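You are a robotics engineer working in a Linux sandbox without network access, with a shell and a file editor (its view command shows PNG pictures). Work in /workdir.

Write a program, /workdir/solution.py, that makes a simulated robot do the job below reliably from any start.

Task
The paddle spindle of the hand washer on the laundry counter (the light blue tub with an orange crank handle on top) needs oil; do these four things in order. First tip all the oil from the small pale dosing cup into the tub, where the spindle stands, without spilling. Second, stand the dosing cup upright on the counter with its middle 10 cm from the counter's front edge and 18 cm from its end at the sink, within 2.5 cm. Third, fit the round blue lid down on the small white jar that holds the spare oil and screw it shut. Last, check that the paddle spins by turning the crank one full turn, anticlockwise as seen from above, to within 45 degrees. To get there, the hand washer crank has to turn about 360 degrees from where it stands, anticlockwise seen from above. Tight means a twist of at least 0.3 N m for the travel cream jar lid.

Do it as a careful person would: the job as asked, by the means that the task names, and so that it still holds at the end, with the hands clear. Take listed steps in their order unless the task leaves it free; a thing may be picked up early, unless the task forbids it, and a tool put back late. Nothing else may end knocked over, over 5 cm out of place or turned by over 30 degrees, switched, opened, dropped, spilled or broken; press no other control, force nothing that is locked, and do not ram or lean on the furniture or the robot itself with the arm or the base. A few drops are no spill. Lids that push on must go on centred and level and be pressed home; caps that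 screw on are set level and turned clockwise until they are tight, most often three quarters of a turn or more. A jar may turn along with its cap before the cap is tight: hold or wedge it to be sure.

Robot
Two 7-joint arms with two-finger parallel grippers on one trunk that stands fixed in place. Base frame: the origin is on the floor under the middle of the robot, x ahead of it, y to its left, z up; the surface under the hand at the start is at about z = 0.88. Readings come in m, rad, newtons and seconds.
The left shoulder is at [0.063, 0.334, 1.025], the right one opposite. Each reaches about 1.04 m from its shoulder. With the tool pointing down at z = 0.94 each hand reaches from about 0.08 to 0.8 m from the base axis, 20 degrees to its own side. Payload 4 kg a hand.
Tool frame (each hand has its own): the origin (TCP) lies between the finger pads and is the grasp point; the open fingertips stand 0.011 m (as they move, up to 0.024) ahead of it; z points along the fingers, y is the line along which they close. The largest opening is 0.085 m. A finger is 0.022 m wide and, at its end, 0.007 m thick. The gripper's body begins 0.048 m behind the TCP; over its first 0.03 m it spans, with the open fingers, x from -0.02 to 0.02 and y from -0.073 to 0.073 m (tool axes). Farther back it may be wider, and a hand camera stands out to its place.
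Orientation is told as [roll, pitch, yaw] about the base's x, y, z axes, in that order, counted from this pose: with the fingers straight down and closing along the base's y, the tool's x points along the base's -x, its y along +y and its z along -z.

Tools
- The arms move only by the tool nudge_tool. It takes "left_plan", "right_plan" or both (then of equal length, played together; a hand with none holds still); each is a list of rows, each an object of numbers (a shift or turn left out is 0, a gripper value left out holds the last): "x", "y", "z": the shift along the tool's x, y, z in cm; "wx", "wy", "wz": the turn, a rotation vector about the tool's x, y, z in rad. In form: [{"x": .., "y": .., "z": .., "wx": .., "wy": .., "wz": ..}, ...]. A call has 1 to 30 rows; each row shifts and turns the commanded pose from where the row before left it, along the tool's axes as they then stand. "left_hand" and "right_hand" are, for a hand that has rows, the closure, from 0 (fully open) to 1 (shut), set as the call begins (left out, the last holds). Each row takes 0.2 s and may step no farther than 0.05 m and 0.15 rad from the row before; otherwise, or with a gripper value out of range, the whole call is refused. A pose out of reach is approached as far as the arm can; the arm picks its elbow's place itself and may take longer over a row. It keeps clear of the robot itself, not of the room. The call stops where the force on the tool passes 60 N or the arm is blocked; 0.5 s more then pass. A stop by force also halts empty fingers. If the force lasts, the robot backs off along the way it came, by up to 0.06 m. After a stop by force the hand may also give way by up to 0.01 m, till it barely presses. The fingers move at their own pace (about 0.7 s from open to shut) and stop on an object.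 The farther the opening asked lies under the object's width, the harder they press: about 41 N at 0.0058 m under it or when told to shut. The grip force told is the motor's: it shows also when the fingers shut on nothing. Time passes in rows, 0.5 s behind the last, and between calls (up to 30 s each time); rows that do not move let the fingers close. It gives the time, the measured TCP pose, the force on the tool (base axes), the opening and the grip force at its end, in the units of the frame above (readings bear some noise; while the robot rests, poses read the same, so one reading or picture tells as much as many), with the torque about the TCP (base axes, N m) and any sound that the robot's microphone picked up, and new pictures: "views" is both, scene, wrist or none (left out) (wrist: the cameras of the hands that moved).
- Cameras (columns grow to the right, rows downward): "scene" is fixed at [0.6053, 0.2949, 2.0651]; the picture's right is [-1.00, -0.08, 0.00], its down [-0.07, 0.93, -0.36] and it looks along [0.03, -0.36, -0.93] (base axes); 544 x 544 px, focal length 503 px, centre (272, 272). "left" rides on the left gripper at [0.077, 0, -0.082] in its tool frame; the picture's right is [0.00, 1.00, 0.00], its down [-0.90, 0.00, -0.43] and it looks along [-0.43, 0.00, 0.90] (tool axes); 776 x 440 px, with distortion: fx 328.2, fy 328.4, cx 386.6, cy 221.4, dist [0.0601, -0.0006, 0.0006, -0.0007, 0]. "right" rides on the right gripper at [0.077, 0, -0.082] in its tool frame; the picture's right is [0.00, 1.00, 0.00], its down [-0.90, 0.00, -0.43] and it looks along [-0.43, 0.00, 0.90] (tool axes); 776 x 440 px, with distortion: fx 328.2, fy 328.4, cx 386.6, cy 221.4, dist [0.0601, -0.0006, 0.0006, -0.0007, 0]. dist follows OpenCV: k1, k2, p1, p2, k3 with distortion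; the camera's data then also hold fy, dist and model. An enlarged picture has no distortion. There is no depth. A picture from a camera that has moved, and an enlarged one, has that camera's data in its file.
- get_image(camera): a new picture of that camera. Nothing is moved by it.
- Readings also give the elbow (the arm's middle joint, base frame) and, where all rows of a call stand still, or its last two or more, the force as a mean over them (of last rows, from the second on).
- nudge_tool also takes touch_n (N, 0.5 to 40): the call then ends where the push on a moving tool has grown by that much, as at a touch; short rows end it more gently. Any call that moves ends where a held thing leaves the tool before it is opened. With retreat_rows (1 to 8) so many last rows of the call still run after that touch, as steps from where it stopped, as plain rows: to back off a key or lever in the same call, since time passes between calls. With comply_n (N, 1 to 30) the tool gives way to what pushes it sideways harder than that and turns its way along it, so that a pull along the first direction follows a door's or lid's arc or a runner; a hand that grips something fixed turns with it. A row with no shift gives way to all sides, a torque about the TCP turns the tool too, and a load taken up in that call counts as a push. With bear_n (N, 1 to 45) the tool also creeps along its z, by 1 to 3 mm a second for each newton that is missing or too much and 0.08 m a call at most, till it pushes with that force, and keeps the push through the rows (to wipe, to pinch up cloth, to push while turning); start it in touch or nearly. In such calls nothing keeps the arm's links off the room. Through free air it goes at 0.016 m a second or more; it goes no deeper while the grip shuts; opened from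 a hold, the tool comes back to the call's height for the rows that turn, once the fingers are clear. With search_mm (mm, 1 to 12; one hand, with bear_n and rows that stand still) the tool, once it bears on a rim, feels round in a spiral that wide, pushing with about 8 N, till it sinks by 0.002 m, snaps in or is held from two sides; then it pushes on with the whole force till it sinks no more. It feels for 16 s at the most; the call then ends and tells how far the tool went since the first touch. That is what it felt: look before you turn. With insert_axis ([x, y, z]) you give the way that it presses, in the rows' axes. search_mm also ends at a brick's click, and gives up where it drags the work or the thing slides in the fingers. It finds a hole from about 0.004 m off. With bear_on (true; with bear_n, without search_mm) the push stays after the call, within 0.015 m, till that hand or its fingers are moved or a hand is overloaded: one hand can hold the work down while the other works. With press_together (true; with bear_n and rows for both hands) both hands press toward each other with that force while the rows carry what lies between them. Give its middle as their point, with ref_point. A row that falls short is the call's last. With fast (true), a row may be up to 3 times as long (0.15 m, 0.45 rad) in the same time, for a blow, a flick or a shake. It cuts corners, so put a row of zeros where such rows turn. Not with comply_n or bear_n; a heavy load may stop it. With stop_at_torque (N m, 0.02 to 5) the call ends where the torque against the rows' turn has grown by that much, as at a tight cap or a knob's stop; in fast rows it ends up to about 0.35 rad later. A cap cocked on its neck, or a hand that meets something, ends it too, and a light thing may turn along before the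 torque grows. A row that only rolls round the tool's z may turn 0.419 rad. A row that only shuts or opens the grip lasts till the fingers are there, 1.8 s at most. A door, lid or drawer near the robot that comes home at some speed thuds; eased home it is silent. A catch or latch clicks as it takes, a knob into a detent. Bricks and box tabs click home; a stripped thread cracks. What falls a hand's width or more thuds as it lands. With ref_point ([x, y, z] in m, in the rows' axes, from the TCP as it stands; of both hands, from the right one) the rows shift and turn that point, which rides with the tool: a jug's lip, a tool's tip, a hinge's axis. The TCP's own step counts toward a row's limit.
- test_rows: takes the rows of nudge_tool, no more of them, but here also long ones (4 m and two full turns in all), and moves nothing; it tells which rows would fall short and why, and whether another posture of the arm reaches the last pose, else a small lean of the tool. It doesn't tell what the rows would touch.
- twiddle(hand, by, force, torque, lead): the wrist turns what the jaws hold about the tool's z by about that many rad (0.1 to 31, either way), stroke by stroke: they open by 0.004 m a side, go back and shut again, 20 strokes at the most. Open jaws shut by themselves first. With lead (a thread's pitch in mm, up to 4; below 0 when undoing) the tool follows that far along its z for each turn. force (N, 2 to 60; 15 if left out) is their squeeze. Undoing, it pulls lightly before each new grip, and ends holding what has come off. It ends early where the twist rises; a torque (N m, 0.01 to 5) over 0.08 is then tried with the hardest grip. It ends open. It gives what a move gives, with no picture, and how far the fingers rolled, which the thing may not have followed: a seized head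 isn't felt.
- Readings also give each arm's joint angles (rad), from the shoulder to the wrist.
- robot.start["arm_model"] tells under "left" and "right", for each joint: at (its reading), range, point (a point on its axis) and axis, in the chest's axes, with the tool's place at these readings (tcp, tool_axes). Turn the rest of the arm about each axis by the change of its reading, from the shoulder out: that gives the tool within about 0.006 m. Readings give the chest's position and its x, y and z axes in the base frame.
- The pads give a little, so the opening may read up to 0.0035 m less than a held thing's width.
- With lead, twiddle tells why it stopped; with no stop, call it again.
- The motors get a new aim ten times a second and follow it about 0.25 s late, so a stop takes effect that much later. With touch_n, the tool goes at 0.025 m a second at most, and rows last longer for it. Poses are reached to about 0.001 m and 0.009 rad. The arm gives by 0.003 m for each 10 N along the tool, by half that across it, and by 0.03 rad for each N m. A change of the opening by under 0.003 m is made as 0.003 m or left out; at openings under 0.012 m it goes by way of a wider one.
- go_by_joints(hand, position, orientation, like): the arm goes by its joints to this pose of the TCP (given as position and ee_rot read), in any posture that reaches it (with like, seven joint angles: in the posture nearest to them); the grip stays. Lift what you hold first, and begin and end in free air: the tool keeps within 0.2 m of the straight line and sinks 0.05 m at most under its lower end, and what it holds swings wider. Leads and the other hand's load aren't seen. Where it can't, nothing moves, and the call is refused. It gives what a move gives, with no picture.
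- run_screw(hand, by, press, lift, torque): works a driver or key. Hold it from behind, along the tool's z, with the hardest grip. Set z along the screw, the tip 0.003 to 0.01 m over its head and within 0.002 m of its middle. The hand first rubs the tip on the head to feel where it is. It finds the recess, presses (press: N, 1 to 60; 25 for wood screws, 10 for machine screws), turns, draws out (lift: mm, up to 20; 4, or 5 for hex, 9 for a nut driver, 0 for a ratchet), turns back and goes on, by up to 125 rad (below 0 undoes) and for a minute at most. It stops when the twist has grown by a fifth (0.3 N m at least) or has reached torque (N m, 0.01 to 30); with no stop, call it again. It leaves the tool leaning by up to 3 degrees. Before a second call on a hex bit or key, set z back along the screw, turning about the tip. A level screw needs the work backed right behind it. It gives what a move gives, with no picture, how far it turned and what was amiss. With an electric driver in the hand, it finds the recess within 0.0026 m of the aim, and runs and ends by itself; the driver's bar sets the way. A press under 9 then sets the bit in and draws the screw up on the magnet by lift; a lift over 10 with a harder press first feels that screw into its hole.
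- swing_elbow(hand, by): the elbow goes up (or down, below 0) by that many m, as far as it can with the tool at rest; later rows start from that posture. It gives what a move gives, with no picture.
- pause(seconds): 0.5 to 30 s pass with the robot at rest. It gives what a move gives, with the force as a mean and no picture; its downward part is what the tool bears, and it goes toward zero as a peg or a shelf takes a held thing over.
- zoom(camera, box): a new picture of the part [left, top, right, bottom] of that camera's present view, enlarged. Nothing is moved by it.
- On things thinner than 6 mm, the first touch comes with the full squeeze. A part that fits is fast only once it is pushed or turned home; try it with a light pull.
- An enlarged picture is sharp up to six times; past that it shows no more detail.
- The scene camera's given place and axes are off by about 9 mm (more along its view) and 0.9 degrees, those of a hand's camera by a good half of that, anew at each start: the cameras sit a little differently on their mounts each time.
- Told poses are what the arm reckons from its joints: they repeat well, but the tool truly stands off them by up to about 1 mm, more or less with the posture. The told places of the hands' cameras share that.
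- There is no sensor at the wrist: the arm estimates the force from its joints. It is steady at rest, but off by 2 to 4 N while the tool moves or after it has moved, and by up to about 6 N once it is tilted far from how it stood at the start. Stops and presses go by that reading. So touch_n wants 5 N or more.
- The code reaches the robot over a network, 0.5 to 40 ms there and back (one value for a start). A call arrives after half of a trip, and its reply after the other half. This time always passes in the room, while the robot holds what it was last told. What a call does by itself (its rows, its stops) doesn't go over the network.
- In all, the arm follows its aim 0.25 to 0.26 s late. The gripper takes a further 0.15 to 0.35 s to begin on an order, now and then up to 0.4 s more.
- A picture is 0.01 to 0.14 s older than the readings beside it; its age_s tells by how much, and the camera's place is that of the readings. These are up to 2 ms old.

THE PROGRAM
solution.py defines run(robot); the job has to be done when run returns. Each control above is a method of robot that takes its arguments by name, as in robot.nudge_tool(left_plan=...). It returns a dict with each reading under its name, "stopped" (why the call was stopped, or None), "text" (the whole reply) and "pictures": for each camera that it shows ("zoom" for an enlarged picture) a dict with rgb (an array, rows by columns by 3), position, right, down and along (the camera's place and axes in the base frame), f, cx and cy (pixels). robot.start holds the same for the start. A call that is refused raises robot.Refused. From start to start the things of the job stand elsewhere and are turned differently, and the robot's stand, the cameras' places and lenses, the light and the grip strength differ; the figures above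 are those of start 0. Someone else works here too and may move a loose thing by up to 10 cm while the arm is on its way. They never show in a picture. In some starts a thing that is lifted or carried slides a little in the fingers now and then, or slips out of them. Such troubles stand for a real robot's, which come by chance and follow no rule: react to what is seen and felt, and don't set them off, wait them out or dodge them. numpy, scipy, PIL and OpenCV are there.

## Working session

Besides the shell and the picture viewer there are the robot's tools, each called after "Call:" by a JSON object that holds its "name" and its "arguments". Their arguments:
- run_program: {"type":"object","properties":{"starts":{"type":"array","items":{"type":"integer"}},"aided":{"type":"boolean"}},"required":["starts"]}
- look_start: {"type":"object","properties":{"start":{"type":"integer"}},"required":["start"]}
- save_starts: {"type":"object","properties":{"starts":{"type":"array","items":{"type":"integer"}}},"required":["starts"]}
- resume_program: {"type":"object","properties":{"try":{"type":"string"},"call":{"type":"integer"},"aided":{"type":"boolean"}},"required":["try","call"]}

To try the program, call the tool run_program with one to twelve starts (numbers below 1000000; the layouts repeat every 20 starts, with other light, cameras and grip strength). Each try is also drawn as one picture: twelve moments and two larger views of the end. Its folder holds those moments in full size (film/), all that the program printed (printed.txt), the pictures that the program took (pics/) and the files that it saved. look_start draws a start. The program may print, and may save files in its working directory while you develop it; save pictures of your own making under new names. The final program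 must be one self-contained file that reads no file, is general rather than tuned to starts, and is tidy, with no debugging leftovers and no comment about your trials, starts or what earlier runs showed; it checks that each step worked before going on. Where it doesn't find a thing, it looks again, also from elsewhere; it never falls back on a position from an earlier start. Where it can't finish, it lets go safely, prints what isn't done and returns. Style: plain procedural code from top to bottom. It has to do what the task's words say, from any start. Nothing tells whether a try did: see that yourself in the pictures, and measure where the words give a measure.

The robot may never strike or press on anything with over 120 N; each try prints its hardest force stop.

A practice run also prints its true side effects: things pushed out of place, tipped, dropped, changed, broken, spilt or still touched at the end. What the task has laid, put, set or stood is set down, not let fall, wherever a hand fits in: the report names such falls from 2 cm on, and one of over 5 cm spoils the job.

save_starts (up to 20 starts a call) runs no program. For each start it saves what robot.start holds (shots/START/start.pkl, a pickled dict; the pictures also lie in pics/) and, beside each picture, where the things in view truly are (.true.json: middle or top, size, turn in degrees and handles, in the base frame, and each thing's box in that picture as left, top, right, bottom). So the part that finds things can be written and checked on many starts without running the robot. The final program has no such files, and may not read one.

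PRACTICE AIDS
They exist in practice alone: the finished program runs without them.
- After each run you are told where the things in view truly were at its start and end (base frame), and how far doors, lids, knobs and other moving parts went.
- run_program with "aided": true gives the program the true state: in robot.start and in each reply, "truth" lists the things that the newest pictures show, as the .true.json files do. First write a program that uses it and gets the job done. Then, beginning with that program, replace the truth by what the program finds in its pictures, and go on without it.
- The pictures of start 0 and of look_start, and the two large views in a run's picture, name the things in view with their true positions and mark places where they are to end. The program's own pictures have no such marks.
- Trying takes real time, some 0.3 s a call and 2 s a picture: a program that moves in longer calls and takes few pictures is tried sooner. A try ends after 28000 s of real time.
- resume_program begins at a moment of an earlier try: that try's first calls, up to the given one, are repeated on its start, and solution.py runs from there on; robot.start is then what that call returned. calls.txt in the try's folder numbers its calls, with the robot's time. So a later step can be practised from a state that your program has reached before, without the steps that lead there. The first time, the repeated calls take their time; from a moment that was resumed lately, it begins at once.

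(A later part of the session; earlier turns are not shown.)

View /workdir/dev/cups_last.png

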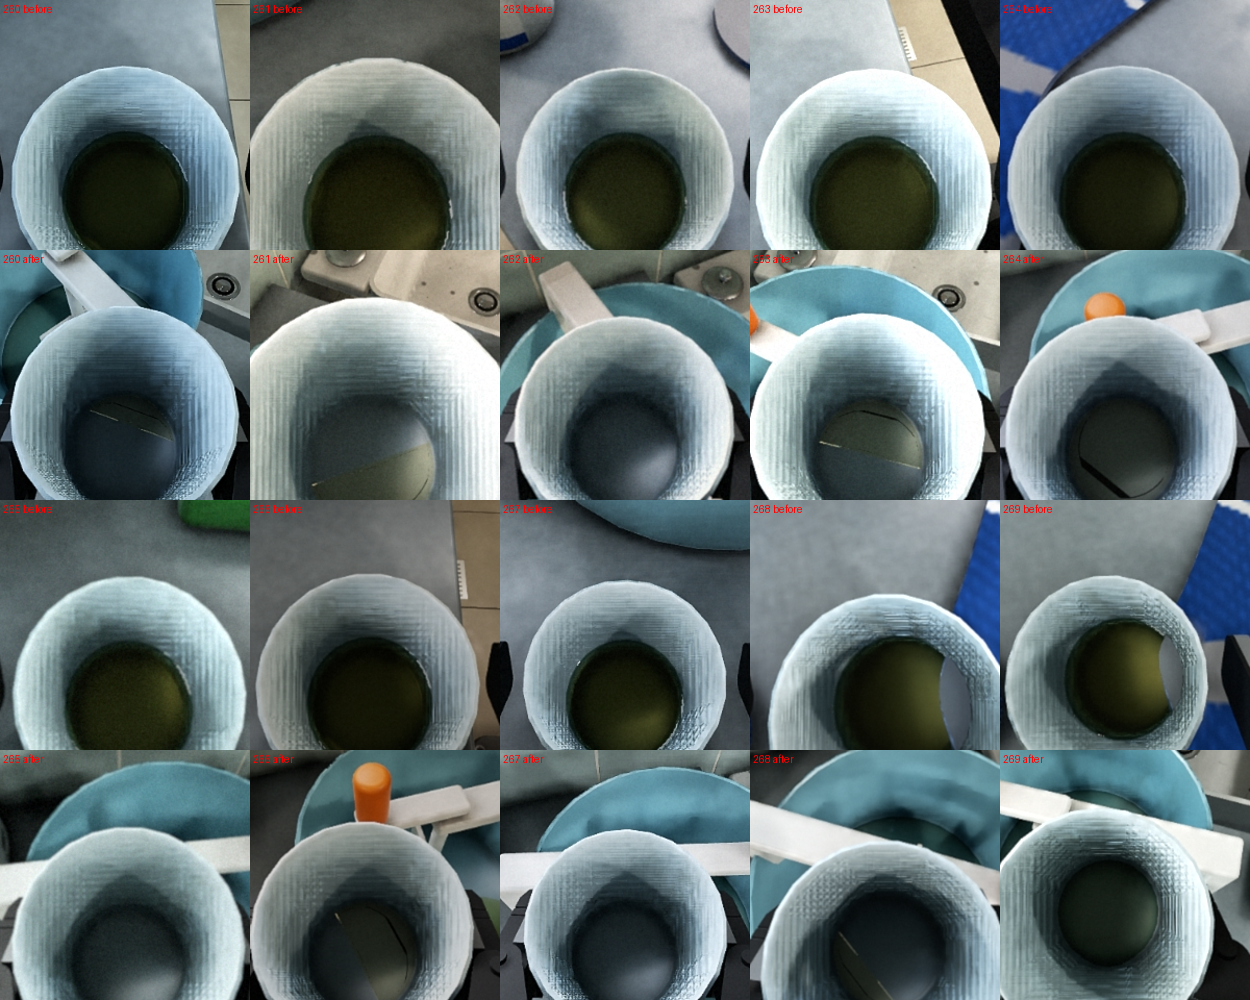

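```bash
cd /workdir; for d in runs/*; do if [ ! -f $d/log.txt ]; then echo "$(basename $d) $(md5sum < $d/solution.py | cut -c1-6) done=$(grep -c '^Done' $d/printed.txt) $(grep -v '^Done' $d/printed.txt | head -2 | cut -c1-70 | tr '\n' ' ')"; fi; done | grep -v "start2[0-6][0-9] .*done=4 $" | tail -30; ls runs | grep -E "start2[0-6][0-9]$" | sed 's/.*start//' | sort | uniq -c | awk '$1>1'; md5sum solution.py
```

```text
002_start0 fdb872 done=0 2.59 times; it has an f, cx and cy of its own dict_keys(['stopped', 't right err mm [-0.9  0.5  0.4] deg 0.13 q [0.513, 0.133, 0.361, 1.019,  
003_start0 180e21 done=0 left err mm [-0.2  0.3 -0.6] deg 0.33 q [0.038, 0.187, -0.038, 1.478,  right err mm [ 0.6  0.1 -0.9] deg 0.39 q [3.018, -1.461, 0.159, 1.559, 
004_start0 9e1a0c done=0  err 157.6mm 29.8deg right t 2.3 p [0.3085, -0.3633, 1.2345] q [ 1.65   err 0.6mm 0.3deg left t 7.2 p [0.4804, 0.0995, 1.2001] q [ 0.67  0.46 
005_start0 dc4efa done=0  err 0.5mm 0.3deg right t 2.4 p [0.2997, -0.3003, 1.2198] q [ 0.52 -0.  err 1.0mm 0.3deg left t 7.3 p [0.4799, 0.0994, 1.2008] q [ 0.67  0.46 
006_start0 4b7e62 done=0 -155.99306838401853 62.59242456218159  err 0.6mm 0.4deg left t 58.8 p [0.385, 0.3555, 1.0411] q [-0.16  0.19 
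073_start216 24ebee done=0 None tilt 149.54425767130886 
074_start216 9f9d63 done=0 tilt 125.32830897778433 tilt 124.8782237333574 
075_start216 12468e done=0 side -1 tilt 149.1940992115482 
077_start232 c1a36e done=4 Once more: the lid slipped out of the fingers. 
077_start236 c1a36e done=4 Once more: the lid slipped out of the fingers. 
077_start237 c1a36e done=1 Once more: the cup slipped out of the fingers. Stopped: the cup isn't to be seen. Not done: stand the cup at its plac 
078_start237 8207ae done=0 time: 89.7 left_position: [0.3301, -0.1892, 0.9299] 
079_start237 079585 done=0 [[0.625, -0.131, 1.2], [0.625, -0.131, 1.2], [0.602, -0.138, 1.196], [ time: 94.4 
080_start237 4a17d1 done=0 before 0.0531 38.0 after 0.0519 0.0 
081_start237 1e4120 done=0 carried 0.0531 37.5 stopped in row 14 (left hand): the force on the tool changed by as muc 
082_start237 d4ea04 done=0 carried 0.0531 37.7 stopped in row 14 (left hand): the force on the tool changed by as muc 
083_start258 8daa49 done=4 Once more: the cup slipped out of the fingers. 
086_start242 8daa49 done=1 Once more: the cup slipped out of the fingers. Stopped: the cup isn't to be seen. Not done: stand the cup at its plac 
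087_start242 27b903 done=0 time: 91.5 left_position: [0.3308, -0.1899, 0.9278] 
088_start258 27b903 done=0 time: 87.6 left_position: [0.3312, -0.1892, 0.9603] 
089_start242 baac73 done=0 before 0.0512 28.1 heading -92.99924787165428 [ 1.05  0.46  0.11  1.18 the cup slipped out of the fingers 91.5 [0.3299, -0.1899, 0.9284] 0.03 
090_start242 c769df done=0 before 0.0512 28.1 heading -92.99924787165428 [ 1.05  0.46  0.11  1.18 carried 91.3 0.0496 0.1 [ 0.08  0.9  -1.07  2.01 -0.13 -0.1   1.12] 
091_start242 14744b done=0 before 0.0512 28.1 heading -92.99924787165428 [ 1.05  0.46  0.11  1.18 above 90.8 0.0512 28.2 [ 0.05  0.78 -1.11  1.97 -0.18  0.03  1.07] 
      4 216
      6 237
      7 242
      9 243
      3 257
      2 258
764b07ade7c03357bd3436cf31575483  solution.py
```

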